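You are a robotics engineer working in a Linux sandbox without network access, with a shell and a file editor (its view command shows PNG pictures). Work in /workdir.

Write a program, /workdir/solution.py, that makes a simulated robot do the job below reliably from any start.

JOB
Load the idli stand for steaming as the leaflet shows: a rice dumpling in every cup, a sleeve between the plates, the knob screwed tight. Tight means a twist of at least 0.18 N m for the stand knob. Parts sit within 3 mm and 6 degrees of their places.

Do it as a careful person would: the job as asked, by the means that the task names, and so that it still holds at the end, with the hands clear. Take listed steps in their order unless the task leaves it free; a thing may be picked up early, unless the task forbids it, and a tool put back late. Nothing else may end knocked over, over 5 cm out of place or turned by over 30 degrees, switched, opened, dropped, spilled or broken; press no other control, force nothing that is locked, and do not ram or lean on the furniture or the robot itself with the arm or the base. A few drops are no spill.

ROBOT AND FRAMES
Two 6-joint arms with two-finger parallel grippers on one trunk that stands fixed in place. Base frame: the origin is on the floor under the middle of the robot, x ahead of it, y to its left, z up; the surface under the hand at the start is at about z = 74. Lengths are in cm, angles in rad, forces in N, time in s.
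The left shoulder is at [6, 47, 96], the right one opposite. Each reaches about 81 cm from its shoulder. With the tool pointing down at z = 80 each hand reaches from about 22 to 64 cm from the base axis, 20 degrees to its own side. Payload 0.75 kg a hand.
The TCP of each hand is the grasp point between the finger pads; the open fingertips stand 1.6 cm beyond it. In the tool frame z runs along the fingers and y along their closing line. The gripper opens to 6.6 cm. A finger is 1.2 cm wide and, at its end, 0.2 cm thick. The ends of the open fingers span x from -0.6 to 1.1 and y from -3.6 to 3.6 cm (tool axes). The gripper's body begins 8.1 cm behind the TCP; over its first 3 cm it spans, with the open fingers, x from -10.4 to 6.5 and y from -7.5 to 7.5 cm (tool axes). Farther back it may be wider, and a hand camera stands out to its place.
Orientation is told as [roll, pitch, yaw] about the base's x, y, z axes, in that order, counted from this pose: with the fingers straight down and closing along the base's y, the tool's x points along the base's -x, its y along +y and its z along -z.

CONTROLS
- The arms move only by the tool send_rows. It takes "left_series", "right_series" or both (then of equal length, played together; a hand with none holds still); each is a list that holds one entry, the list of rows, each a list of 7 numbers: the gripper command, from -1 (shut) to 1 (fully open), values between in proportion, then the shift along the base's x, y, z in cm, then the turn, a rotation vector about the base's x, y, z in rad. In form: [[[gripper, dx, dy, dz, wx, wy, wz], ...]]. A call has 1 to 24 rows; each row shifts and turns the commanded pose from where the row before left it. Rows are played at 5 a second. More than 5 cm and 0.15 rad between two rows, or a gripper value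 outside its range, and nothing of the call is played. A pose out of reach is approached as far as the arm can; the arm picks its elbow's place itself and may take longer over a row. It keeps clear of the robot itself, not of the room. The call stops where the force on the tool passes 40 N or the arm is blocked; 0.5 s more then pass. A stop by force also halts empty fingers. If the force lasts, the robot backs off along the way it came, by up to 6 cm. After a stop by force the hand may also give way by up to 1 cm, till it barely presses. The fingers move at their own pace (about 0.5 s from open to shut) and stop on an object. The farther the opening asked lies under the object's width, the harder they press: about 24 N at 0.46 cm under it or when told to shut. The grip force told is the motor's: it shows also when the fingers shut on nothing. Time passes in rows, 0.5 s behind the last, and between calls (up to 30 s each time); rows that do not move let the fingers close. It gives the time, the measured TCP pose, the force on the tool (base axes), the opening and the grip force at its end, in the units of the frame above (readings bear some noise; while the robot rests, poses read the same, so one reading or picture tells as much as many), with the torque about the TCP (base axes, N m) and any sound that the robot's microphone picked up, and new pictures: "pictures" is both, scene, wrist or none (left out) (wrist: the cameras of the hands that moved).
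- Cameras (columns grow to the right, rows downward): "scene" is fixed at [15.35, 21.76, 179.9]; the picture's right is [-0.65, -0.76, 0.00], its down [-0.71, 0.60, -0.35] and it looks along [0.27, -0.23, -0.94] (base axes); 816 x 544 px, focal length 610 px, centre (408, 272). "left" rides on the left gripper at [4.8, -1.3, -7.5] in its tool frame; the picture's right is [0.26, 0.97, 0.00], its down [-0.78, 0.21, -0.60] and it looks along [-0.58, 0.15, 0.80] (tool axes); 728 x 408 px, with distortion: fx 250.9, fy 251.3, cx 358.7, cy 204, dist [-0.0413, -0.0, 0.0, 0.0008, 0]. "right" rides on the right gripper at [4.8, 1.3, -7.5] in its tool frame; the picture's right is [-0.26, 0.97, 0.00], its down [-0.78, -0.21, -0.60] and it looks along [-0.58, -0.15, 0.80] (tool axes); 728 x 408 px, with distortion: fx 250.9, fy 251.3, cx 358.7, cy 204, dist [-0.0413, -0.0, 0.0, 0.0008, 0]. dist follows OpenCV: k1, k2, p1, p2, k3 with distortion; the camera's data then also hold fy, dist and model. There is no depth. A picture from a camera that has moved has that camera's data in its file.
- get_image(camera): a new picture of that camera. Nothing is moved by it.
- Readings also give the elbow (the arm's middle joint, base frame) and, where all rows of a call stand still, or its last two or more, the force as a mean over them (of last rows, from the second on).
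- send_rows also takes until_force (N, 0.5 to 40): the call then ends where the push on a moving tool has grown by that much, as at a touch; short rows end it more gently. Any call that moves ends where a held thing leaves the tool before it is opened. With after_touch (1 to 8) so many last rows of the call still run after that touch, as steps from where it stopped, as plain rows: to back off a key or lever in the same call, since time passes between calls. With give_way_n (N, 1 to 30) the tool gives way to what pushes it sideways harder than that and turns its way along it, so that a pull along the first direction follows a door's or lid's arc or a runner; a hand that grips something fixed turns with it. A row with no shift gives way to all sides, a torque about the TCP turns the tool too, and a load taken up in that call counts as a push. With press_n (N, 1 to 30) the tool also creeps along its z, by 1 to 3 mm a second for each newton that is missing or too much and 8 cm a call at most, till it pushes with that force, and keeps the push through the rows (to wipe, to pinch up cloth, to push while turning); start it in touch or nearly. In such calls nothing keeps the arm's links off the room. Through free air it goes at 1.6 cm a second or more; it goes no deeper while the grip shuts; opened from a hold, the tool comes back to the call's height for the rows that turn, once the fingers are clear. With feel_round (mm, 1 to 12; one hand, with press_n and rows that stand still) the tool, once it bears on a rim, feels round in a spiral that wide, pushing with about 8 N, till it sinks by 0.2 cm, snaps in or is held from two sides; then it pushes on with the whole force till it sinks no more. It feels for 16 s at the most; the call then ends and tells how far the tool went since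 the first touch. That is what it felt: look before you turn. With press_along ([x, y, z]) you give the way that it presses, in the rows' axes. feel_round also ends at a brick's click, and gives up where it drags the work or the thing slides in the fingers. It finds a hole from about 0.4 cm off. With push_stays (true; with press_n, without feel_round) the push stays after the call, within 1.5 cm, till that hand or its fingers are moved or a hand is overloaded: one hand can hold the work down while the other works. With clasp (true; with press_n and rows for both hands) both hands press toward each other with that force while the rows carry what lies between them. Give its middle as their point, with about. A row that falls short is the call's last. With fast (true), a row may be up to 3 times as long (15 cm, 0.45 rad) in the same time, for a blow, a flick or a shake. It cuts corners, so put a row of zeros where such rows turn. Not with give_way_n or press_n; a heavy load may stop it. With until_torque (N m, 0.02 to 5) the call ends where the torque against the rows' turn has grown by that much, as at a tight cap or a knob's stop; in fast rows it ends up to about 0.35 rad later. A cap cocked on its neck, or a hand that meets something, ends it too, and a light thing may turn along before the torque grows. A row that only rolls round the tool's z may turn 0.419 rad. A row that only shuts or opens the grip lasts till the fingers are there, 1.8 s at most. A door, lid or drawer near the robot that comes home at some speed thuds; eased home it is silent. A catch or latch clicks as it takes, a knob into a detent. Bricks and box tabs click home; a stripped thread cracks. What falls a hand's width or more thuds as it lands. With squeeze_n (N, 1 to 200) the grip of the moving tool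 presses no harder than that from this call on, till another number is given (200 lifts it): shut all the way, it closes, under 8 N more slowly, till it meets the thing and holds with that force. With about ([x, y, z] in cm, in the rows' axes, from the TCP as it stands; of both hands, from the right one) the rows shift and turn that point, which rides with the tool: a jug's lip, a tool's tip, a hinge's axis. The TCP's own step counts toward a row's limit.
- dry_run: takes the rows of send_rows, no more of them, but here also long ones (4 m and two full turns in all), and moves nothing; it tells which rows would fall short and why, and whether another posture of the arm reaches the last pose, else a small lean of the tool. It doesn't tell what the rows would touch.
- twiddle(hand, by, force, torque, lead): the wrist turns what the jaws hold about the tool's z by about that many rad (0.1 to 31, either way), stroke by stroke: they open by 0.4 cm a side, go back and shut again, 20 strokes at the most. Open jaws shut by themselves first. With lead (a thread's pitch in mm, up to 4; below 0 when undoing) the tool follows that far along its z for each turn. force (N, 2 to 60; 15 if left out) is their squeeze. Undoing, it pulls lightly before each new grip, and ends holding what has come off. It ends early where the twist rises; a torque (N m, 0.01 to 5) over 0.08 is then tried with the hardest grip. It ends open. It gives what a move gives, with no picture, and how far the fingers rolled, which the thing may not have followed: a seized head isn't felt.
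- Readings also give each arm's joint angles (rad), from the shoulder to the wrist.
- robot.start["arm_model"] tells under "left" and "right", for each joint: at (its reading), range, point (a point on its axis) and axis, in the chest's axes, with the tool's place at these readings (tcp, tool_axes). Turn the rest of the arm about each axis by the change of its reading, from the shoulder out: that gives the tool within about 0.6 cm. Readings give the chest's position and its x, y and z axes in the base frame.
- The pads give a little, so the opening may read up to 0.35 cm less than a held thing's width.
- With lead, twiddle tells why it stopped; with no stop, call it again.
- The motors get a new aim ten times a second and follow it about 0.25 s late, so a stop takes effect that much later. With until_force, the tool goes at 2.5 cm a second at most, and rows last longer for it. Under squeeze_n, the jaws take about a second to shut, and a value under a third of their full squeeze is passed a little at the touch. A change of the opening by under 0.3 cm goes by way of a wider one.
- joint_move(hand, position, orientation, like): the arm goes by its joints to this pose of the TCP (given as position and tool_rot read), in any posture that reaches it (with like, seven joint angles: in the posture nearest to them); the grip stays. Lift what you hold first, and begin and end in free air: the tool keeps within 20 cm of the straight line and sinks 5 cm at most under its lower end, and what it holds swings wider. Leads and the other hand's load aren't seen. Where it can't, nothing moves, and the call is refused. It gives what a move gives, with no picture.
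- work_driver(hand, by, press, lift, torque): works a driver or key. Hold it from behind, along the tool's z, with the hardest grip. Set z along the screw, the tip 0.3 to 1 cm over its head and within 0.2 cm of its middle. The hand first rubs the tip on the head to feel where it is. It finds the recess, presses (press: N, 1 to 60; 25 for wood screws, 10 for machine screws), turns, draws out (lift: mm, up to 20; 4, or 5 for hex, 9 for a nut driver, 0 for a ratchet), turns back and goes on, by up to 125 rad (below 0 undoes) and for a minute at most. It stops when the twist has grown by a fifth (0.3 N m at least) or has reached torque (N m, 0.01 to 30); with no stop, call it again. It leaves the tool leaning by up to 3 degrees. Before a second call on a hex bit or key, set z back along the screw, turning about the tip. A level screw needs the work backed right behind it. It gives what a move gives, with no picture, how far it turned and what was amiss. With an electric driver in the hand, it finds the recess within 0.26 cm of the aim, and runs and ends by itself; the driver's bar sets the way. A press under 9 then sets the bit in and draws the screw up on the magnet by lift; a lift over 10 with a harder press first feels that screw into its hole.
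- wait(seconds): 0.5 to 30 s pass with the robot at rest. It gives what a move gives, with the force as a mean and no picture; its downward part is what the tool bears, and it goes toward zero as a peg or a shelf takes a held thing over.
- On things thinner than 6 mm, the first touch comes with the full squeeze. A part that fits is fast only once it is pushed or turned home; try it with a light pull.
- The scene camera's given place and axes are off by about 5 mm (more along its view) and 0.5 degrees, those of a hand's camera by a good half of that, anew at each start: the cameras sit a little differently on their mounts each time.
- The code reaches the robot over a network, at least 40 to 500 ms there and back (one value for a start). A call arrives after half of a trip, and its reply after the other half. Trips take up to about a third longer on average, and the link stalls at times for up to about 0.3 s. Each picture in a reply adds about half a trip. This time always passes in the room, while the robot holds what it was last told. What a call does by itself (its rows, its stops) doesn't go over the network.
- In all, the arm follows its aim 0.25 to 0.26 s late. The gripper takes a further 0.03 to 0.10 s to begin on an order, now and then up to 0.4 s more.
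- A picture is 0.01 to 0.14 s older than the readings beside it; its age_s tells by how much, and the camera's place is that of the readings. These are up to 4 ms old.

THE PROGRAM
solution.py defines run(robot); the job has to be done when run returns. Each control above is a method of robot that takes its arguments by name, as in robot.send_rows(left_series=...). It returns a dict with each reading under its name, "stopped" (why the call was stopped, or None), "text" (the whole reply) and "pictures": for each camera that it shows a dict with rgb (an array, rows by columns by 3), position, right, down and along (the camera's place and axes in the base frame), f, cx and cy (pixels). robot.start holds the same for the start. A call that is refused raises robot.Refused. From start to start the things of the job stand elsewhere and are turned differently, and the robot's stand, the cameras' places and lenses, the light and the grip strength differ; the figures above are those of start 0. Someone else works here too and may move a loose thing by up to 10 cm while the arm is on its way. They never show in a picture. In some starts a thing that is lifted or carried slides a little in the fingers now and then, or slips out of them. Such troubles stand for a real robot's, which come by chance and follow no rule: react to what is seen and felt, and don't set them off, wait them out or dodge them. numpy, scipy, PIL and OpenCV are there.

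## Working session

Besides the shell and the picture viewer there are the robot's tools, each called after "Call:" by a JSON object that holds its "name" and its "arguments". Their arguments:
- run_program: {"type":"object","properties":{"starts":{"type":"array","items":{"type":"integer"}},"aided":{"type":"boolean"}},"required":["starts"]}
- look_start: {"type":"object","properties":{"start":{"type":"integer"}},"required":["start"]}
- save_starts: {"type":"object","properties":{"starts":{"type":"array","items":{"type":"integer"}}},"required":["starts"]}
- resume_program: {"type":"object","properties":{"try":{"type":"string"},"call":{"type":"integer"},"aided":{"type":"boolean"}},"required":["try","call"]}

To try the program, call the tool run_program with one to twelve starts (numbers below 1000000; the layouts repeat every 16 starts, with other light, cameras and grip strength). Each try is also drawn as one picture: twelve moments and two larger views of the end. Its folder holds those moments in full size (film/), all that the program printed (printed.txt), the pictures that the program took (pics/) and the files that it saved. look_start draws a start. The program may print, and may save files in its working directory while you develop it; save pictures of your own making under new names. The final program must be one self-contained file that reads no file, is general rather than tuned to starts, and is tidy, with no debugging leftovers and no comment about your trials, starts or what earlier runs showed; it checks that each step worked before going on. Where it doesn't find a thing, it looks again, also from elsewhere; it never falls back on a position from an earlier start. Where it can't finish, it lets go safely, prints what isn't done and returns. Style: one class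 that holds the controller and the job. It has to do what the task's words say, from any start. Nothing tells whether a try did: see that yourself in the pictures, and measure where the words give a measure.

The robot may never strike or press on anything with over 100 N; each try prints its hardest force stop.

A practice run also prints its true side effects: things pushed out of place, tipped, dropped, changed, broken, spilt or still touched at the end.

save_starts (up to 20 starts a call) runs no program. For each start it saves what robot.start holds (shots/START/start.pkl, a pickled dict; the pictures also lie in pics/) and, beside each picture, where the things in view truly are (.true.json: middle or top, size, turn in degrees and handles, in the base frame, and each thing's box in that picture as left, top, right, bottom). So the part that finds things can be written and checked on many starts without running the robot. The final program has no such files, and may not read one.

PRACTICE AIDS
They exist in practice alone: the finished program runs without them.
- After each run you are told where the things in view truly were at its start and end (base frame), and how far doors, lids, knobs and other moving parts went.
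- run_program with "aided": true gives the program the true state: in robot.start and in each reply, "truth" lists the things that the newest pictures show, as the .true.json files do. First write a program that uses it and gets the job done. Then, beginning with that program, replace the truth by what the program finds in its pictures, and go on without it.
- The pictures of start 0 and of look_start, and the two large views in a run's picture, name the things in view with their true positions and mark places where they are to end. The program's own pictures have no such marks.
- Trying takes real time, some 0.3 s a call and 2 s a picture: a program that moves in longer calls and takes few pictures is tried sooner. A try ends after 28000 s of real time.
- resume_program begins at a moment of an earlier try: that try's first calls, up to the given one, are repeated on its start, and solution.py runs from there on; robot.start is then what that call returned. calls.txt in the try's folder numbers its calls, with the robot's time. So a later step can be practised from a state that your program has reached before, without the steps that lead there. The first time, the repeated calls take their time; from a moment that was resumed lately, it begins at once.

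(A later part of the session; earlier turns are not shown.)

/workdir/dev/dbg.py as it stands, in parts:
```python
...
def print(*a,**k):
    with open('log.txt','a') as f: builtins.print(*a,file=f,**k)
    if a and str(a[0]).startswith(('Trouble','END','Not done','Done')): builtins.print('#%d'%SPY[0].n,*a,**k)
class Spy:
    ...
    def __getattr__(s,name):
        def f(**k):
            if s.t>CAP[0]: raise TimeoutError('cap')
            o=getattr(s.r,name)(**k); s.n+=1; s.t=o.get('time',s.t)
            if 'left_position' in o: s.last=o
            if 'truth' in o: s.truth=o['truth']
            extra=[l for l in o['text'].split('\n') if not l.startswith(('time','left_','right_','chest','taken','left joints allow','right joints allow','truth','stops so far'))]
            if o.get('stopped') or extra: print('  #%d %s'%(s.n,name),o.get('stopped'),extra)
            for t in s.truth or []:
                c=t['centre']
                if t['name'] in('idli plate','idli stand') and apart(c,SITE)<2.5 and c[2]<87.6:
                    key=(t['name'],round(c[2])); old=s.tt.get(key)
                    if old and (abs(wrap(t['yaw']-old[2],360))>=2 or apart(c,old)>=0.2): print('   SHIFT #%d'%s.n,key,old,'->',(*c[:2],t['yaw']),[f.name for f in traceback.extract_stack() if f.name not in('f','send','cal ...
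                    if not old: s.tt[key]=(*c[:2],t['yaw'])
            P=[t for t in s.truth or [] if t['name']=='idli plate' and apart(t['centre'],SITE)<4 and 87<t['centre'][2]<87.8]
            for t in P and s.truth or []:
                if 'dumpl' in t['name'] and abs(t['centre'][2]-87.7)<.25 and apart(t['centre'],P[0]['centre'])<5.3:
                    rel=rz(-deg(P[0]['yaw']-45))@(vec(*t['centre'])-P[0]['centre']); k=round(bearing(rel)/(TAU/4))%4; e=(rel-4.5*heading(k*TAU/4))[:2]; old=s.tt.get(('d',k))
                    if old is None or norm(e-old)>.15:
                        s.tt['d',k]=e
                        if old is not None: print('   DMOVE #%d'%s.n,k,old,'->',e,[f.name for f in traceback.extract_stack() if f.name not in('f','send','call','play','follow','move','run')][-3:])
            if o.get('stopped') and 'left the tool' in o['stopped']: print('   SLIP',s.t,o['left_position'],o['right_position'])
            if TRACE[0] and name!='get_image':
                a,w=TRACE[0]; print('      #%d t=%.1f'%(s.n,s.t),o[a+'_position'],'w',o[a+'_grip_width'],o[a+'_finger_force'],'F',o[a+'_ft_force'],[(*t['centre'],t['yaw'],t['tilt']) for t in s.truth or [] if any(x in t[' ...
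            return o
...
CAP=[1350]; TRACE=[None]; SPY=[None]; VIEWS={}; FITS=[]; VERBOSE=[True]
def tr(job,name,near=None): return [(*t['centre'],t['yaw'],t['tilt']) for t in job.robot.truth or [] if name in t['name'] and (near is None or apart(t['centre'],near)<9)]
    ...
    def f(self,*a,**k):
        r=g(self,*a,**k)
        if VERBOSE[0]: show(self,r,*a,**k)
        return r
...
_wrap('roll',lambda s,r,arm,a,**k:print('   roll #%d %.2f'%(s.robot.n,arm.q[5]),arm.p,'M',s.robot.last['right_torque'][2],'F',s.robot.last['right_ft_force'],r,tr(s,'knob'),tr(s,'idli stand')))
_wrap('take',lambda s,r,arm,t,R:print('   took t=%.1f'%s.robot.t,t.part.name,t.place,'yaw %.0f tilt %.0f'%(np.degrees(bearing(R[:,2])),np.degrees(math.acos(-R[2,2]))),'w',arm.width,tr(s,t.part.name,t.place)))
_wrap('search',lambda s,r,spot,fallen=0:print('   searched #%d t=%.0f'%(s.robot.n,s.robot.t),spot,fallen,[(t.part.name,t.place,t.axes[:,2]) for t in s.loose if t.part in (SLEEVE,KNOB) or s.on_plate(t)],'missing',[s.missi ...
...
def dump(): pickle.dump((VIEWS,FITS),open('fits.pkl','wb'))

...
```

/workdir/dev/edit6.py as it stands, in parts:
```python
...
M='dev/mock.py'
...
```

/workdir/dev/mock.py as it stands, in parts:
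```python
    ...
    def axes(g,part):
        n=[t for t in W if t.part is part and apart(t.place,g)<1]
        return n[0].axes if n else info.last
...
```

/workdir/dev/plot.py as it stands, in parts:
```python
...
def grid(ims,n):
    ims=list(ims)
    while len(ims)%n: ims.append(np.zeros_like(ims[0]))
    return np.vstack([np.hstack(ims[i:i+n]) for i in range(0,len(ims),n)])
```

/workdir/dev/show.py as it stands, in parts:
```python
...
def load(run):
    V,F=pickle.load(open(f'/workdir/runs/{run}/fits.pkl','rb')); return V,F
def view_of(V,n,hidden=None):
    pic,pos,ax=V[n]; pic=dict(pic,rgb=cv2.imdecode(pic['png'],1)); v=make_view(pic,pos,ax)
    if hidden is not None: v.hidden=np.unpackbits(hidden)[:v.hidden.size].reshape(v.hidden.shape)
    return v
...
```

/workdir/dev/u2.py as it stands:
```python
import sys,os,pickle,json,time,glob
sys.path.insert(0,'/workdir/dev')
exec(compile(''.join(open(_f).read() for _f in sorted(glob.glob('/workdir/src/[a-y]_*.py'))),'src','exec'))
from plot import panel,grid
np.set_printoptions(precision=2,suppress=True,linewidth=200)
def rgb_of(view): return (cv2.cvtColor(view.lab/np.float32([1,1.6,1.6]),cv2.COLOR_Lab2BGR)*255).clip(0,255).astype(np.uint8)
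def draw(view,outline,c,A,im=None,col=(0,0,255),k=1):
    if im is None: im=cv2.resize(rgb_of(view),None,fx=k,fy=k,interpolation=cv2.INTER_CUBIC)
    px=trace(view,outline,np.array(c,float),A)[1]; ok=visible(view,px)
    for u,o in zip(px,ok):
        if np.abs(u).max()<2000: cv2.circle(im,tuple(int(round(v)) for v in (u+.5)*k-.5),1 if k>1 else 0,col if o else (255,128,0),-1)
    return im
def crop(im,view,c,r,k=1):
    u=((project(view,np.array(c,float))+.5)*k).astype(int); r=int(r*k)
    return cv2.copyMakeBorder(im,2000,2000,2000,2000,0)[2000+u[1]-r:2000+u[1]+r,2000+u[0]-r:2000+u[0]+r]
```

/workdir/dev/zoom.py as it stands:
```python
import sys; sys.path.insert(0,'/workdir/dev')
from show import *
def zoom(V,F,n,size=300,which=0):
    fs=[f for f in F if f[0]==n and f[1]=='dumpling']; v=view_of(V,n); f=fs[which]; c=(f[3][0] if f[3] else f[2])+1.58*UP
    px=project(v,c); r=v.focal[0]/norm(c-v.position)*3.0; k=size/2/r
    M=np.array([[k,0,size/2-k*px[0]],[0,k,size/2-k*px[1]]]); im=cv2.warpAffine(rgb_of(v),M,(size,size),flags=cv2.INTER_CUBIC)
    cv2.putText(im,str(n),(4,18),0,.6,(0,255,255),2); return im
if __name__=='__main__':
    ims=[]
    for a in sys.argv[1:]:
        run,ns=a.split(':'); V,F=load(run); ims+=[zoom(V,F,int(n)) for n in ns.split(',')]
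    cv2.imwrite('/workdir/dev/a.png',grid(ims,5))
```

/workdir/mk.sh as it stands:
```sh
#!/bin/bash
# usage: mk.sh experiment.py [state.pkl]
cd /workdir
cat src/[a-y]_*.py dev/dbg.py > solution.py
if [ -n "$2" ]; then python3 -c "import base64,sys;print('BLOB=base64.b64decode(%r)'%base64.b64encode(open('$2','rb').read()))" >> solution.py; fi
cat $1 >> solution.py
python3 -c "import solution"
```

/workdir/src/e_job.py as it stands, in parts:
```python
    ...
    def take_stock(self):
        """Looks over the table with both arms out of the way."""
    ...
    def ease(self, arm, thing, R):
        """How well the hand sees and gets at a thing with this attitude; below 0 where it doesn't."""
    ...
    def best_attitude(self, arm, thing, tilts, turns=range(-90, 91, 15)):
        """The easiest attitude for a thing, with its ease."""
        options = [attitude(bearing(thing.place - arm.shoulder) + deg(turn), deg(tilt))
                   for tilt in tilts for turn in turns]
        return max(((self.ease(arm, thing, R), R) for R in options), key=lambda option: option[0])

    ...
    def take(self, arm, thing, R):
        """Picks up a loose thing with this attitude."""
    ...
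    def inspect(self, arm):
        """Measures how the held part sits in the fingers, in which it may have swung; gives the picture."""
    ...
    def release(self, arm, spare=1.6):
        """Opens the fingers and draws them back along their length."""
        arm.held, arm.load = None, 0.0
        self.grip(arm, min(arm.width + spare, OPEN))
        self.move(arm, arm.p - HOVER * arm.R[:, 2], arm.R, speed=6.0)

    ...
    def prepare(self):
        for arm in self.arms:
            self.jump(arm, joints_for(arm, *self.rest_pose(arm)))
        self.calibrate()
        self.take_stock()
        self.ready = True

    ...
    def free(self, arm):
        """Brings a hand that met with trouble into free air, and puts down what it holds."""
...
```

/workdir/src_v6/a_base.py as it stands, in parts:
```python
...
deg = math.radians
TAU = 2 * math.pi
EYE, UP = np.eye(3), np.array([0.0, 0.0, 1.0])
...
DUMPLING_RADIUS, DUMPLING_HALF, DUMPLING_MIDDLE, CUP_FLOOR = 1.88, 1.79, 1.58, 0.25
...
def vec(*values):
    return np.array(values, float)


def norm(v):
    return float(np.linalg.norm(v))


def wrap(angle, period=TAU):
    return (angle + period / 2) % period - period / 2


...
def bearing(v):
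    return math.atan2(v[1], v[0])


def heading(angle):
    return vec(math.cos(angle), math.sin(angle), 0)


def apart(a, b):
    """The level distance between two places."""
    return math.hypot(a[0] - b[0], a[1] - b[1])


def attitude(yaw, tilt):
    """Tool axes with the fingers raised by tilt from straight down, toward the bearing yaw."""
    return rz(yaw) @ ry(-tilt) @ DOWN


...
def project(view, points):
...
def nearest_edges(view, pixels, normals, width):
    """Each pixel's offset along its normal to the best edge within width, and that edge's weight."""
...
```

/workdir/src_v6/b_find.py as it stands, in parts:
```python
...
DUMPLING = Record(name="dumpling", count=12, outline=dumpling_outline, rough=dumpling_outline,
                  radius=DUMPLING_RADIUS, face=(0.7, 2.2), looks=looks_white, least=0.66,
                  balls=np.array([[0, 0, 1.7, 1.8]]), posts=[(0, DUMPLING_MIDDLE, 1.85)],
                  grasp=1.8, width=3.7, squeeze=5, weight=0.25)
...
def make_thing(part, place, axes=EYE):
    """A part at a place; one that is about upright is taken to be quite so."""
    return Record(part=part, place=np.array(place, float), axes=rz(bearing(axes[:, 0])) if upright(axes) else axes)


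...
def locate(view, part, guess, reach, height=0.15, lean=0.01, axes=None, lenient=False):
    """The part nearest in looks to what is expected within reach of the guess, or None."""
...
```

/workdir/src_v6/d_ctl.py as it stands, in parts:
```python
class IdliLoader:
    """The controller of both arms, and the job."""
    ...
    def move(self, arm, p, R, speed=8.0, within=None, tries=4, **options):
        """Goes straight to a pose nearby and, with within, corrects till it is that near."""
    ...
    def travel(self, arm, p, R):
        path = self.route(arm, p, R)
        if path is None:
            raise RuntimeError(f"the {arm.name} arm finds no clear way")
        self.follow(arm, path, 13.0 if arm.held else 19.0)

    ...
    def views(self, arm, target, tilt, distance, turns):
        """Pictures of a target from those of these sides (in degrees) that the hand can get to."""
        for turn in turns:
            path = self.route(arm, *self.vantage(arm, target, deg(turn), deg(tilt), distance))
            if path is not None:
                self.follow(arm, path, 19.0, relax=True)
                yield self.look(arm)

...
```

```bash
cd /workdir && cat > dev/e15.py <<'E'
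def put(x,arm,spot,t2,rng):
    thing=make_thing(DUMPLING,spot)
    for turn in rng.permutation(np.arange(-150,151,15)):
        R=attitude(bearing(spot-arm.shoulder)+deg(turn),deg(t2))
        if x.ease(arm,thing,R)>1: break
    c=arm.held.offset+arm.held.turn[:,2]*1.58
    goal=spot+1.95*UP-R@c
    x.travel(arm,goal+3*UP,R); x.move(arm,goal,R,speed=4.0,within=0.15,relax=True); A=arm.R@arm.held.turn
    x.loose.append(thing); x.release(arm,0.9); return thing,A
def run(robot):
    r=SPY[0]=Spy(robot); x=IdliLoader(r); L,R=x.arms; VERBOSE[0]=1; CAP[0]=800
    rng=np.random.default_rng(int(abs(robot.start['left_position'][0]*1000))); D=[]
    try:
        x.prepare()
        for i in range(5):
          try:
            d=min([t for t in x.loose if t.part is DUMPLING and t.place[0]>38 and not hasattr(t,'used')],key=lambda t:t.place[0]+abs(t.place[1]+22)*.3); home=d.place.copy(); axis=UP
            spot=vec(33,-rng.uniform(21,27),74)
            for k in range(3):
                if k==0: t1,t2=(12,12) if i%2==0 else (0,rng.uniform(42,54)); Rt=x.best_attitude(R,d,[t1])[1]
                else:
                    yaws=rng.permutation(np.arange(24))*TAU/24 if axis[2]>.9 else bearing(axis)+rng.permutation([0,np.pi])
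                    opts=[]
                    for yaw in yaws:
                        for t1 in range(-36,55,6):
                            Rt=attitude(yaw,deg(t1))
                            if x.ease(R,d,Rt)>1:
                                for t2 in range(-36,55,6):
                                    a=attitude(yaw,deg(t2))@Rt.T@axis
                                    if abs(t2-t1)>=40 and a[2]<min(axis[2]-.2,.75) or axis[2]<-.7 and a[2]<-.9: opts.append((Rt,t2))
                    if not opts: break
                    Rt,t2=opts[rng.integers(len(opts))]
                x.take(R,d,Rt); rel=R.R.T@axis
                if k==1 and i==0: x.inspect(R)
                d,A=put(x,R,spot,t2,rng); axis=A@axis
                ns=[]
                for tilt,turns in ((35,(-150,-90,-30)),(35,(30,90,150)),(25,(120,60,-60,-120)) if k==1 else (25,())):
                    for v in x.views(R,spot+1.6*UP,tilt,5.0,turns):
                        locate(v,DUMPLING,spot+.15*UP,1.6,0.9); ns.append(v.n)
                T=tr(x,'dumpl',spot); T=min(T,key=lambda t:apart(t,spot)); print('SAMPLE',axis,'tilt %.0f'%np.degrees(math.acos(axis[2])),T,ns)
                D.append(dict(axis=axis,truth=T,ns=ns,spot=spot))
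                h=vec(axis[0],axis[1],0); axis=math.cos(deg(T[4]))*UP+math.sin(deg(T[4]))*h/max(norm(h),1e-9)
            x.take(R,d,x.best_attitude(R,d,[12])[1]); d,_=put(x,R,home,12,rng); d.used=1
          except RuntimeError as e:
            print('Trouble',e); x.free(R); x.lost.clear(); x.take_stock()
            for d in [t for t in x.loose if t.part is DUMPLING and t.place[0]<38 and -33<t.place[1]<-15]:
                x.take(R,d,x.best_attitude(R,d,[12])[1]); d,_=put(x,R,home,12,rng); d.used=1
    except Exception as e: print('END',[f.name for f in traceback.extract_tb(e.__traceback__)],repr(e))
    dump(); pickle.dump(D,open('samples.pkl','wb'))
E
./mk.sh dev/e15.py
```

```text
(no output)
```

Call:
{"name": "run_program", "arguments": {"starts": [48,54,61,63], "aided": true}}

```text
start 48: the program ran to its end; ended at 803 s after 326 calls; force stops 0; side effects: none; picture: runs/028_start48/film.png
truly, at the start (base frame, cm): idli stand middle [52.9, 3.6, 82.2], turned 20.0 degrees; idli plate middle [48.5, 42.5, 76.5], turned 90.0 degrees; rice dumpling middle [42.7, -15.4, 76.6], turned 96.0 degrees; rice dumpling middle [43.6, -21.7, 76.6], turned 146.0 degrees; rice dumpling middle [44.0, -28.1, 76.6], turned -164.0 degrees; rice dumpling middle [44.9, -34.5, 76.6], turned -114.0 degrees; spacer sleeve middle [63.8, -14.6, 75.8], turned 96.0 degrees; idli plate middle [48.5, 25.5, 76.5], turned 107.0 degrees; rice dumpling middle [49.1, -15.0, 76.6], turned 116.0 degrees; rice dumpling middle [50.1, -21.4, 76.6], turned 166.0 degrees; rice dumpling middle [50.5, -27.8, 76.6], turned -144.0 degrees; rice dumpling middle [51.4, -34.1, 76.6], turned -94.0 degrees; spacer sleeve middle [64.0, -20.4, 75.8], turned 64.0 degrees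; idli plate middle [62.7, 34.0, 76.5], turned 124.0 degrees; rice dumpling middle [55.6, -14.7, 76.6], turned 136.0 degrees; rice dumpling middle [56.6, -21.0, 76.6], turned -174.0 degrees
truly, at the end (base frame, cm): idli stand middle [52.9, 3.6, 82.2], turned 20.0 degrees; idli plate middle [48.5, 42.5, 76.5], turned 90.0 degrees; rice dumpling middle [42.8, -15.2, 76.6], turned -109.0 degrees; rice dumpling middle [33.0, -23.9, 75.7], turned -110.0 degrees; rice dumpling middle [33.6, -28.0, 75.7], turned -73.0 degrees; rice dumpling middle [44.9, -34.5, 76.6], turned -114.0 degrees; spacer sleeve middle [63.8, -14.6, 75.8], turned 96.0 degrees; idli plate middle [48.5, 25.5, 76.5], turned 107.0 degrees; rice dumpling middle [49.1, -15.0, 76.6], turned 116.0 degrees; rice dumpling middle [50.1, -21.4, 76.6], turned 166.0 degrees; rice dumpling middle [50.5, -27.8, 76.6], turned -144.0 degrees; rice dumpling middle [51.4, -34.1, 76.6], turned -94.0 degrees; spacer sleeve middle [64.0, -20.4, 75.8], turned 64.0 degrees; idli plate middle [62.7, 34.0, 76.5], turned 124.0 degrees; rice dumpling middle [55.6, -14.7, 76.6], turned 136.0 degrees; rice dumpling middle [56.6, -21.0, 76.6], turned -174.0 degrees
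#269 Trouble the right arm was stopped
#326 END ['run', 'views', 'look', 'f'] TimeoutError('cap')

start 54: the program ran to its end; ended at 801 s after 377 calls; force stops 0; side effects: is dumpling1 is still touched; picture: runs/028_start54/film.png
truly, at the start (base frame, cm): idli stand middle [52.5, 11.4, 82.2], turned -85.0 degrees; idli plate middle [48.5, 47.5, 76.5], turned 90.0 degrees; rice dumpling middle [42.7, -4.7, 76.6], turned -173.0 degrees; rice dumpling middle [44.0, -11.1, 76.6], turned 139.0 degrees; rice dumpling middle [43.6, -17.5, 76.6], turned -171.0 degrees; rice dumpling middle [43.7, -23.9, 76.6], turned -121.0 degrees; spacer sleeve middle [64.9, -6.5, 75.8], turned 89.0 degrees; idli plate middle [48.5, 30.5, 76.5], turned 107.0 degrees; rice dumpling middle [50.3, -5.1, 76.6], turned 109.0 degrees; rice dumpling middle [50.5, -11.5, 76.6], turned 159.0 degrees; rice dumpling middle [50.0, -17.9, 76.6], turned -151.0 degrees; rice dumpling middle [50.2, -24.3, 76.6], turned -101.0 degrees; spacer sleeve middle [64.7, -13.5, 75.8], turned 89.0 degrees; idli plate middle [62.7, 39.0, 76.5], turned 124.0 degrees; rice dumpling middle [56.8, -5.6, 76.6], turned 129.0 degrees; rice dumpling middle [57.0, -12.0, 76.6], turned 179.0 degrees
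truly, at the end (base frame, cm): idli stand middle [52.5, 11.4, 82.2], turned -85.0 degrees; idli plate middle [48.5, 47.5, 76.5], turned 90.0 degrees; rice dumpling middle [42.7, -4.7, 76.6], turned -173.0 degrees; rice dumpling middle [32.6, -24.9, 75.8], turned -145.0 degrees; rice dumpling middle [43.6, -17.5, 76.7], turned -61.0 degrees; rice dumpling middle [44.0, -24.0, 76.7], turned 92.0 degrees; spacer sleeve middle [64.9, -6.5, 75.8], turned 89.0 degrees; idli plate middle [48.5, 30.5, 76.5], turned 107.0 degrees; rice dumpling middle [50.3, -5.1, 76.6], turned 109.0 degrees; rice dumpling middle [50.5, -11.5, 76.6], turned 159.0 degrees; rice dumpling middle [50.0, -17.9, 76.6], turned -151.0 degrees; rice dumpling middle [50.2, -24.3, 76.6], turned -101.0 degrees; spacer sleeve middle [64.7, -13.5, 75.8], turned 89.0 degrees; idli plate middle [62.7, 39.0, 76.5], turned 124.0 degrees; rice dumpling middle [56.8, -5.6, 76.6], turned 129.0 degrees; rice dumpling middle [57.0, -12.0, 76.6], turned 179.0 degrees
#172 Trouble the right arm was stopped
#365 Trouble the dumpling is not where it was
#377 END ['run', 'f', 'take', 'carry', 'f', 'move', 'follow', 'play', 'send', 'call', 'f'] TimeoutError('cap')

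start 61: the program ran to its end; ended at 806 s after 368 calls; force stops 0; side effects: none; picture: runs/028_start61/film.png
truly, at the start (base frame, cm): idli stand middle [55.8, 5.6, 82.2], turned -87.0 degrees; idli plate middle [47.9, 40.7, 76.5], turned 92.0 degrees; rice dumpling middle [44.5, -12.1, 76.6], turned 89.0 degrees; rice dumpling middle [44.6, -18.5, 76.6], turned 139.0 degrees; rice dumpling middle [44.2, -24.9, 76.6], turned -171.0 degrees; rice dumpling middle [44.3, -31.3, 76.6], turned -121.0 degrees; spacer sleeve middle [67.1, -12.4, 75.8], turned 157.0 degrees; idli plate middle [48.6, 23.7, 76.5], turned 109.0 degrees; rice dumpling middle [51.0, -12.5, 76.6], turned 109.0 degrees; rice dumpling middle [51.1, -18.9, 76.6], turned 159.0 degrees; rice dumpling middle [50.7, -25.3, 76.6], turned -151.0 degrees; rice dumpling middle [50.8, -31.7, 76.6], turned -101.0 degrees; spacer sleeve middle [65.2, -19.5, 75.8], turned -81.0 degrees; idli plate middle [62.4, 32.8, 76.5], turned 126.0 degrees; rice dumpling middle [57.5, -13.0, 76.6], turned 129.0 degrees; rice dumpling middle [57.6, -19.4, 76.6], turned 179.0 degrees
truly, at the end (base frame, cm): idli stand middle [55.8, 5.6, 82.2], turned -87.0 degrees; idli plate middle [47.9, 40.7, 76.5], turned 92.0 degrees; rice dumpling middle [33.5, -22.5, 75.8], turned -113.0 degrees; rice dumpling middle [44.5, -18.6, 76.6], turned -115.0 degrees; rice dumpling middle [44.2, -25.0, 76.6], turned -12.0 degrees; rice dumpling middle [44.5, -31.4, 76.6], turned 156.0 degrees; spacer sleeve middle [67.1, -12.4, 75.8], turned 157.0 degrees; idli plate middle [48.6, 23.7, 76.5], turned 109.0 degrees; rice dumpling middle [51.0, -12.5, 76.6], turned 109.0 degrees; rice dumpling middle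 [51.1, -18.9, 76.6], turned 159.0 degrees; rice dumpling middle [50.7, -25.3, 76.6], turned -151.0 degrees; rice dumpling middle [50.8, -31.7, 76.6], turned -101.0 degrees; spacer sleeve middle [65.2, -19.5, 75.8], turned -81.0 degrees; idli plate middle [62.4, 32.8, 76.5], turned 126.0 degrees; rice dumpling middle [57.5, -13.0, 76.6], turned 129.0 degrees; rice dumpling middle [57.6, -19.4, 76.6], turned 179.0 degrees
#368 END ['run', 'views', 'follow', 'play', 'send', 'call', 'f'] TimeoutError('cap')

start 63: the program ran to its end; ended at 803 s after 402 calls; force stops 0; side effects: none; picture: runs/028_start63/film.png
truly, at the start (base frame, cm): idli stand middle [55.5, 6.8, 82.2], turned -84.0 degrees; idli plate middle [48.5, 42.5, 76.5], turned 90.0 degrees; rice dumpling middle [43.8, -11.6, 76.6], turned 93.0 degrees; rice dumpling middle [44.5, -18.0, 76.6], turned 143.0 degrees; rice dumpling middle [44.6, -24.4, 76.6], turned -167.0 degrees; rice dumpling middle [45.3, -30.8, 76.6], turned -117.0 degrees; spacer sleeve middle [65.0, -11.8, 75.8], turned 93.0 degrees; idli plate middle [48.5, 25.5, 76.5], turned 107.0 degrees; rice dumpling middle [50.3, -11.6, 76.6], turned 113.0 degrees; rice dumpling middle [51.0, -17.9, 76.6], turned 163.0 degrees; rice dumpling middle [51.1, -24.3, 76.6], turned -147.0 degrees; rice dumpling middle [51.8, -30.7, 76.6], turned -97.0 degrees; spacer sleeve middle [65.4, -18.8, 75.8], turned 93.0 degrees; idli plate middle [62.7, 34.0, 76.5], turned 124.0 degrees; rice dumpling middle [57.7, -9.8, 76.6], turned -36.0 degrees; rice dumpling middle [57.5, -17.8, 76.6], turned -177.0 degrees
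truly, at the end (base frame, cm): idli stand middle [55.5, 6.8, 82.2], turned -84.0 degrees; idli plate middle [48.5, 42.5, 76.5], turned 90.0 degrees; rice dumpling middle [43.5, -11.8, 76.6], turned -15.0 degrees; rice dumpling middle [44.5, -17.9, 76.6], turned 54.0 degrees; rice dumpling middle [32.9, -22.7, 75.8], turned 62.0 degrees; rice dumpling middle [45.3, -30.8, 76.6], turned -117.0 degrees; spacer sleeve middle [65.0, -11.8, 75.8], turned 93.0 degrees; idli plate middle [48.5, 25.5, 76.5], turned 107.0 degrees; rice dumpling middle [50.3, -11.6, 76.6], turned 113.0 degrees; rice dumpling middle [51.0, -17.9, 76.6], turned 163.0 degrees; rice dumpling middle [51.1, -24.3, 76.6], turned -147.0 degrees; rice dumpling middle [51.8, -30.7, 76.6], turned -97.0 degrees; spacer sleeve middle [65.4, -18.8, 75.8], turned 93.0 degrees; idli plate middle [62.7, 34.0, 76.5], turned 124.0 degrees; rice dumpling middle [57.7, -9.8, 76.6], turned -36.0 degrees; rice dumpling middle [57.5, -17.8, 76.6], turned -177.0 degrees
#64 Trouble the right arm was stopped
#150 Trouble the dumpling is not where it was
#340 Trouble the right arm was stopped
#402 END ['run', 'views', 'look', 'f'] TimeoutError('cap')
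```

```bash
cd /workdir; grep -h SAMPLE runs/028_*/log.txt | cut -c1-130; cat > dev/tp.py <<'E'
import sys; sys.path.insert(0,'/workdir/dev')
from zoom import *
SAM=[]
for run in sorted(glob.glob('/workdir/runs/028_*')):
    run=run.split('/')[-1]; V,F=load(run)
    for s in pickle.load(open(f'/workdir/runs/{run}/samples.pkl','rb')): SAM.append(dict(s,run=run,V=V,F=F))
if __name__=='__main__':
    ims=[]
    for i in map(int,sys.argv[1].split(',')):
        s=SAM[i]; row=[zoom(s['V'],s['F'],n,260) for n in s['ns'][:6]]
        cv2.putText(row[0],'tilt %d'%s['truth'][4],(4,250),0,.6,(0,255,255),2); ims+=row+[np.zeros_like(row[0])]*(6-len(row))
    cv2.imwrite('/workdir/dev/a.png',grid(ims,6))
E
python3 dev/tp.py 0,1,2,13,26
```

```text
SAMPLE [0.01 0.   1.  ] tilt 1 (33.5, -24.0, 75.7, 75.0, 0) [45, 47, 49, 52, 54, 56]
SAMPLE [0.8  0.14 0.59] tilt 54 (33.3, -23.9, 75.8, 151.0, 44) [74, 76, 78, 81, 83, 85, 87, 89, 92, 94]
SAMPLE [0.33 0.94 0.06] tilt 86 (33.7, -23.5, 75.8, 145.0, 99) [111, 113, 115, 118, 120, 122]
SAMPLE [0.09 0.68 0.72] tilt 44 (33.4, -26.1, 75.8, -36.0, 44) [149, 151, 153, 156, 158, 160]
SAMPLE [-0.9   0.37 -0.24] tilt 104 (33.6, -26.1, 75.8, 78.0, 99) [177, 179, 181, 184, 186, 188, 190, 192, 195, 197]
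SAMPLE [ 0.5  -0.38 -0.78] tilt 141 (33.6, -25.6, 75.7, -89.0, 139) [213, 215, 217, 220, 222, 224]
SAMPLE [0. 0. 1.] tilt 0 (33.4, -27.0, 75.7, -78.0, 0) [251, 253, 255, 258, 260, 262]
SAMPLE [-0.13  0.74  0.66] tilt 49 (33.3, -24.3, 75.8, 113.0, 150) [290, 292, 294, 297, 299, 301]
SAMPLE [-0.   -0.01  1.  ] tilt 0 (33.2, -21.8, 75.7, 175.0, 0) [45, 47, 49, 52, 54, 56]
SAMPLE [ 0.59 -0.63  0.5 ] tilt 60 (33.0, -21.6, 75.8, -11.0, 64) [78, 80, 82, 85, 87, 89, 91, 93, 96, 98]
SAMPLE [ 0.21 -0.94 -0.28] tilt 106 (32.9, -21.6, 75.8, 47.0, 99) [111, 113, 115, 118, 120, 122]
SAMPLE [ 0.74 -0.23  0.64] tilt 51 (32.5, -22.4, 75.8, -52.0, 44) [152, 154, 156, 159, 161, 163]
SAMPLE [-0.01 -0.    1.  ] tilt 0 (33.0, -22.0, 75.7, 152.0, 99) [208, 210, 212, 215, 217, 219]
SAMPLE [-0.19 -0.6  -0.78] tilt 141 (32.6, -21.9, 75.8, 76.0, 66) [237, 239, 241, 244, 246, 248, 250, 252, 255, 257]
SAMPLE [-0.89 -0.21 -0.41] tilt 114 (32.8, -21.6, 75.8, 13.0, 44) [273, 275, 277, 280, 282, 284]
SAMPLE [-0.07 -0.71  0.7 ] tilt 45 (32.6, -25.0, 75.8, 179.0, 44) [313, 315, 317, 320, 322, 324]
SAMPLE [ 0.55 -0.71 -0.44] tilt 116 (32.4, -24.9, 75.8, -144.0, 99) [342, 344, 346, 349, 351, 353, 355, 357, 360, 362]
SAMPLE [-0.  0.  1.] tilt 0 (33.6, -21.5, 75.7, -23.0, 0) [45, 47, 49, 52, 54, 56]
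SAMPLE [ 0.18 -0.79  0.59] tilt 54 (33.5, -21.2, 75.8, 6.0, 44) [74, 76, 78, 81, 83, 85, 87, 89, 92, 94]
SAMPLE [-0.46  0.88 -0.14] tilt 98 (33.6, -21.6, 75.8, -149.0, 99) [109, 111, 113, 116, 118, 120]
SAMPLE [-0.06 -0.74  0.67] tilt 48 (33.7, -23.3, 75.8, -176.0, 44) [152, 154, 156, 159, 161, 163]
SAMPLE [ 0.61 -0.72 -0.34] tilt 110 (33.3, -23.4, 75.8, -143.0, 99) [183, 185, 187, 190, 192, 194, 196, 198, 201, 203]
SAMPLE [-0.02  0.05 -1.  ] tilt 177 (33.6, -23.4, 75.7, 10.0, 180) [218, 220, 222, 225, 227, 229]
SAMPLE [-0.01 -0.    1.  ] tilt 1 (34.1, -26.0, 75.7, -31.0, 0) [266, 268, 270, 273, 275, 277]
SAMPLE [0.1  0.73 0.67] tilt 48 (33.5, -26.1, 75.8, -32.0, 44) [293, 295, 297, 300, 302, 304, 306, 308, 311, 313]
SAMPLE [ 0.9   0.37 -0.24] tilt 104 (33.5, -25.8, 75.8, -53.0, 99) [330, 332, 334, 337, 339, 341]
SAMPLE [-0.01  0.01  1.  ] tilt 1 (33.2, -26.2, 75.7, -159.0, 0) [45, 47, 49, 52, 54, 56]
SAMPLE [0.27 0.67 0.69] tilt 46 (33.1, -26.2, 75.8, -11.0, 45) [100, 102, 104, 107, 109, 111]
SAMPLE [-0.39  0.88 -0.27] tilt 106 (33.3, -26.3, 75.8, 21.0, 99) [126, 128, 130, 133, 135, 137, 139, 141, 144, 146]
SAMPLE [-0. -0.  1.] tilt 0 (33.2, -26.9, 75.7, 156.0, 0) [183, 185, 187, 190, 192, 194]
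SAMPLE [-0.1   0.8   0.58] tilt 54 (33.2, -27.5, 75.8, -101.0, 44) [210, 212, 214, 217, 219, 221, 223, 225, 228, 230]
SAMPLE [ 0.75  0.56 -0.34] tilt 110 (32.9, -27.1, 75.8, 98.0, 99) [246, 248, 250, 253, 255, 257]
SAMPLE [-0.17  0.74  0.65] tilt 50 (33.1, -22.5, 75.8, -23.0, 44) [284, 286, 288, 291, 293, 295]
SAMPLE [0.88 0.47 0.07] tilt 86 (33.7, -21.8, 75.8, -49.0, 99) [313, 315, 317, 320, 322, 324, 326, 328, 331, 333]
SAMPLE [0. 0. 1.] tilt 0 (33.1, -22.6, 75.7, -61.0, 99) [374, 376, 378, 381, 383, 385]
```

View /workdir/dev/a.png

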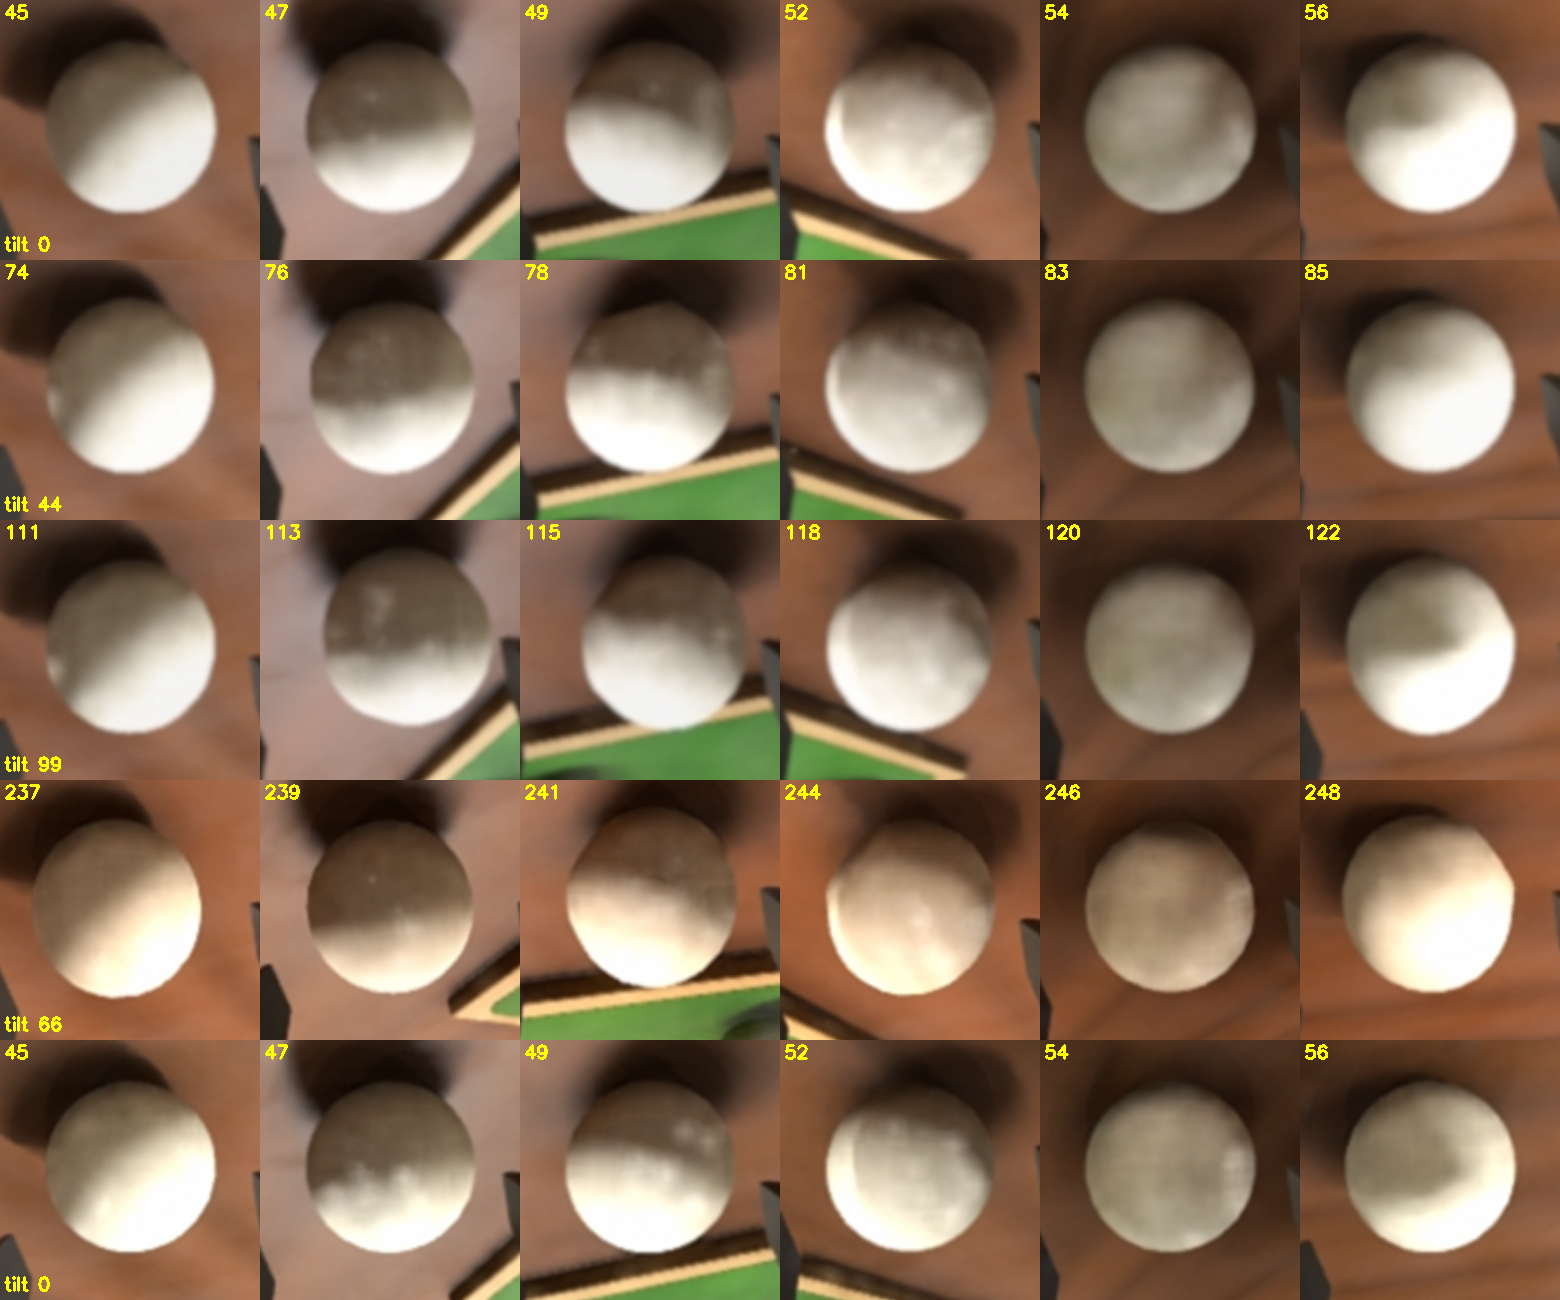

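```bash
cd /workdir && cat > dev/tp1.py <<'E'
import sys; sys.path.insert(0,'/workdir/dev')
from tp import *
K=72
def radii(view,guess):
    f=locate(view,DUMPLING,guess,1.6,0.9,lenient=True)
    if f is None: return None
    c=f.place+DUMPLING_MIDDLE*UP; dist=norm(view.position-c); d=(view.position-c)/dist
    u=heading(bearing(d)+TAU/4); v=np.cross(d,u); t=np.arange(K)[:,None]*TAU/K; U=u*np.cos(t)+v*np.sin(t)
    b=1.83/dist; M=U*math.sqrt(1-b*b)+b*d
    px=project(view,c+1.83*M); out=(project(view,c+1.84*M)-px)*100; s=np.linalg.norm(out,axis=1)
    off,w=nearest_edges(view,px,out/s[:,None],4)
    return dict(M=M,r=1.83+off/s,w=w,c=c,q=f.quality,s=s.mean())
if __name__=='__main__':
  out=[]
  for s in SAM:
    obs=[radii(view_of(s['V'],n,[f for f in s['F'] if f[0]==n][0][4]),s['spot']+.15*UP) for n in s['ns']]
    out.append(dict(axis=s['axis'],tilt=s['truth'][4],obs=obs,run=s['run'],truth=s['truth']))
    print(s['truth'][4],[o and round(o['q'],2) for o in obs], np.mean([o['c'] for o in obs if o],0)-s['truth'][:3])
  pickle.dump(out,open('dev/tp.pkl','wb'))
E
python3 dev/tp1.py | cut -c1-170 | sed 's/np.float64//g'
```

```text
0 [(0.9), (0.92), (0.9), (0.88), (0.83), (0.88)] [-0.55  0.02 -0.08]
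44 [(0.76), (0.72), (0.81), (0.74), (0.8), (0.82), (0.96), (0.79), (0.83), np.fl
99 [(0.9), (0.61), (0.63), (0.82), (0.7), (0.77)] [-0.5  -0.04 -0.02]
44 [(0.73), (0.73), (0.7), (0.79), (0.81), (0.71)] [-0.55  0.07 -0.01]
99 [(0.6), (0.61), (0.86), (0.63), (0.78), (0.73), (0.97), (0.75), (0.9), np.flo
139 [(0.76), (0.77), (0.76), (0.67), (0.9), (0.69)] [-0.51  0.1   0.02]
0 [(0.92), (0.92), (0.93), (0.86), (0.83), (0.91)] [-0.52  0.06 -0.06]
150 [(0.83), (0.79), (0.73), (0.67), (0.71), (0.88)] [-0.54 -0.02 -0.01]
0 [(0.94), (0.95), (0.94), (0.86), (0.85), (0.95)] [ 0.1  -0.06  0.01]
64 [(0.67), (0.81), (0.7), (0.63), (0.88), (0.76), (0.98), (0.88), (0.79), np.fl
99 [(0.67), (0.86), (0.64), (0.69), (0.94), (0.63)] [ 0.2   0.08 -0.02]
44 [(0.79), (0.82), (0.84), (0.79), (0.93), (0.83)] [ 0.15 -0.08  0.1 ]
99 [(0.79), (0.57), (0.87), (0.81), (0.67), (0.95)] [ 0.09 -0.    0.09]
66 [(0.65), (0.88), (0.65), (0.74), (0.86), (0.66), (0.76), (0.84), (0.7), np.fl
44 [(0.69), (0.81), (0.77), (0.86), (0.8), (0.73)] [ 0.06 -0.05  0.08]
44 [(0.84), (0.75), (0.74), (0.82), (0.76), (0.8)] [ 0.08 -0.03  0.08]
99 [(0.61), (0.96), (0.74), (0.73), (0.91), (0.78), (0.97), (0.85), (0.94), np.f
0 [(0.96), (0.94), (0.93), (0.89), (0.89), (0.93)] [-0.6  -0.44 -0.01]
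44 [(0.74), (0.74), (0.85), (0.86), (0.92), (0.82), (0.97), (0.9), (0.8), np.flo
99 [(0.74), (0.95), (0.74), (0.77), (0.86), (0.75)] [-0.6  -0.43  0.02]
44 [(0.82), (0.75), (0.75), (0.82), (0.87), (0.77)] [-0.62 -0.39  0.06]
99 [(0.63), (0.93), (0.72), (0.74), (0.94), (0.82), (0.83), (0.9), (0.84), np.fl
180 [(0.81), (0.76), (0.79), (0.78), (0.74), (0.77)] [-0.6  -0.39 -0.02]
0 [(0.96), (0.95), (0.93), (0.85), (0.92), (0.96)] [-0.68 -0.39 -0.  ]
44 [(0.84), (0.81), (0.8), (0.85), (0.8), (0.7), (0.9), (0.9), (0.72), np.float6
99 [(0.79), (0.55), (0.87), (0.81), (0.67), (0.94)] [-0.7  -0.41  0.03]
0 [(0.96), (0.95), (0.94), (0.84), (0.92), (0.98)] [-0.19  0.48 -0.05]
45 [(0.81), (0.74), (0.68), (0.82), (0.77), (0.74)] [-0.2   0.51 -0.01]
99 [(0.69), (0.94), (0.75), (0.65), (0.86), (0.69), (0.93), (0.93), (0.76), np.f
0 [(0.96), (0.95), (0.93), (0.82), (0.93), (0.97)] [-0.18  0.45 -0.03]
44 [(0.82), (0.84), (0.67), (0.75), (0.84), (0.66), (0.91), (0.85), (0.8), np.fl
99 [(0.84), (0.55), (0.71), (0.84), (0.62), (0.8)] [-0.21  0.5  -0.04]
44 [(0.79), (0.84), (0.68), (0.7), (0.82), (0.69)] [-0.23  0.5   0.  ]
99 [(0.66), (0.61), (0.75), (0.81), (0.68), (0.97), (0.83), (0.8), (0.72), np.fl
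99 [(0.91), (0.65), (0.69), (0.88), (0.84), (0.78)] [-0.17  0.5  -0.02]
```

```bash
cd /workdir && cat > dev/tp2.py <<'E'
import sys; sys.path.insert(0,'/workdir/dev')
from show import *
D=pickle.load(open('dev/tp.pkl','rb')); K=72; t=np.arange(K)*TAU/K; Bas=np.c_[np.ones(K),np.cos(t),np.sin(t)]
COS=np.cos(np.arange(-6,7)*TAU/K); IDX=(np.arange(K)[:,None]+np.arange(-6,7))%K
def model(P,M,axes):
    c=np.clip(axes@M.T,-1,1); h=(np.sqrt(1-c*c)[...,None]*P[:,0]+c[...,None]*P[:,1]).max(-1)
    return (h[:,IDX]/COS).min(-1)
def resid(P,o,axes,sig=0.03):
    e=o['r']-model(P,o['M'],axes); w=np.tile(o['w'],(len(axes),1))
    for s in (0.1,0.05,sig):
        H=np.einsum('nk,ki,kj->nij',w,Bas,Bas); x=np.linalg.solve(H+1e-6*EYE,((w*e)@Bas)[...,None])[...,0]; r=e-x@Bas.T; w=o['w']/(1+(r/s)**2)
    return r
def cost(P,obs,axes,sig=0.03): return sum((o['w']*np.log1p((resid(P,o,axes,sig)/sig)**2)).sum(1) for o in obs if o)
def ax(tilt,az): return np.c_[np.sin(tilt)*np.cos(az),np.sin(tilt)*np.sin(az),np.cos(tilt)*np.ones_like(az)]
if __name__=='__main__':
  th=np.radians([32,55,75,90,105,120,135,150,165]); rho=np.array([1.88,1.88,1.88,1.88,1.87,1.85,1.82,1.8,1.79])
  P=np.c_[rho*np.sin(th),-rho*np.cos(th)]
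  good=[s for s in D if abs(np.degrees(math.acos(min(1,s['axis'][2])))-s['tilt'])<20]
  for s in good: s['a']=ax(deg(s['tilt']),np.array([bearing(s['axis'])]))
  for it in range(4):
    def f(x): return np.concatenate([(np.sqrt(o['w'])*resid(x.reshape(-1,2),o,s['a'])[0]) for s in good for o in s['obs'] if o]+[(x-P.ravel())*0.1])
    r=least_squares(f,P.ravel(),loss='cauchy',f_scale=0.02,max_nfev=8,diff_step=1e-3); P=r.x.reshape(-1,2); print(r.cost,np.median(np.abs(r.fun)),P.round(2).tolist())
    for s in good:
        A=ax(deg(s['tilt']),bearing(s['axis'])+np.radians(np.arange(-24,25,3.))); s['a']=A[[np.argmin(cost(P,s['obs'],A))]]
  print(np.degrees(np.arctan2(np.diff(P[:,1]),np.diff(P[:,0]))).round(0)); pickle.dump(P,open('dev/prof.pkl','wb'))
E
time python3 dev/tp2.py
```

```text
1.0892225899065726 0.007268892640054738 [[0.92, -1.69], [1.58, -1.04], [1.83, -0.51], [1.9, -0.0], [1.83, 0.46], [1.65, 0.88], [1.36, 1.25], [0.97, 1.54], [0.42, 1.75]]
1.028717941006169 0.006972497424248396 [[0.92, -1.7], [1.58, -1.04], [1.83, -0.51], [1.91, -0.0], [1.84, 0.46], [1.66, 0.87], [1.36, 1.25], [0.97, 1.54], [0.42, 1.75]]
1.0287168134458922 0.006972497424248396 [[0.92, -1.7], [1.58, -1.04], [1.83, -0.51], [1.91, -0.0], [1.84, 0.46], [1.66, 0.87], [1.36, 1.25], [0.97, 1.54], [0.42, 1.75]]
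1.0287168134458922 0.006972497424248396 [[0.92, -1.7], [1.58, -1.04], [1.83, -0.51], [1.91, -0.0], [1.84, 0.46], [1.66, 0.87], [1.36, 1.25], [0.97, 1.54], [0.42, 1.75]]
[ 45.  64.  82.  99. 113. 128. 143. 159.]
real	0m4.965s
user	0m6.598s
sys	0m0.060s
```

```bash
cd /workdir && cat > dev/tp3.py <<'E'
from tp2 import *
P=pickle.load(open('dev/prof.pkl','rb'))
A=np.vstack([UP[None]]+[ax(deg(tl),np.arange(36)*TAU/36) for tl in (45,64,82,99,113,128,143,159)]+[-UP[None]])
for s in D:
    row=[]
    for sub in ([0,1,2,3,4,5],[1,2,3,4],[1,3,5],[0,2,4]):
        c=cost(P,[s['obs'][i] for i in sub],A,0.02); b=np.argmin(c); far=c[A@A[b]<.8].min()
        row.append('%3.0f/%4.0f c%4.0f up%4.0f alt%4.0f'%(np.degrees(math.acos(A[b,2])),np.degrees(wrap(bearing(A[b])-bearing(s['axis']))) if b else 0,c[b],c[0],far))
    print('%3d'%s['tilt'],*row,sep=' | ')
E
PYTHONPATH=dev python3 dev/tp3.py
```

```text
Traceback (most recent call last):
  File "/workdir/dev/tp3.py", line 1, in <module>
    from tp2 import *
  File "/workdir/dev/tp2.py", line 2, in <module>
    from show import *
  File "/workdir/dev/show.py", line 2, in <module>
    from u2 import *
  File "/workdir/dev/u2.py", line 3, in <module>
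    exec(compile(''.join(open(_f).read() for _f in sorted(glob.glob('/workdir/src/[a-y]_*.py'))),'src','exec'))
    ~~~~^^^^^^^^^^^^^^^^^^^^^^^^^^^^^^^^^^^^^^^^^^^^^^^^^^^^^^^^^^^^^^^^^^^^^^^^^^^^^^^^^^^^^^^^^^^^^^^^^^^^^^^
  File "src", line 10, in <module>
ModuleNotFoundError: No module named 'cv2'
```

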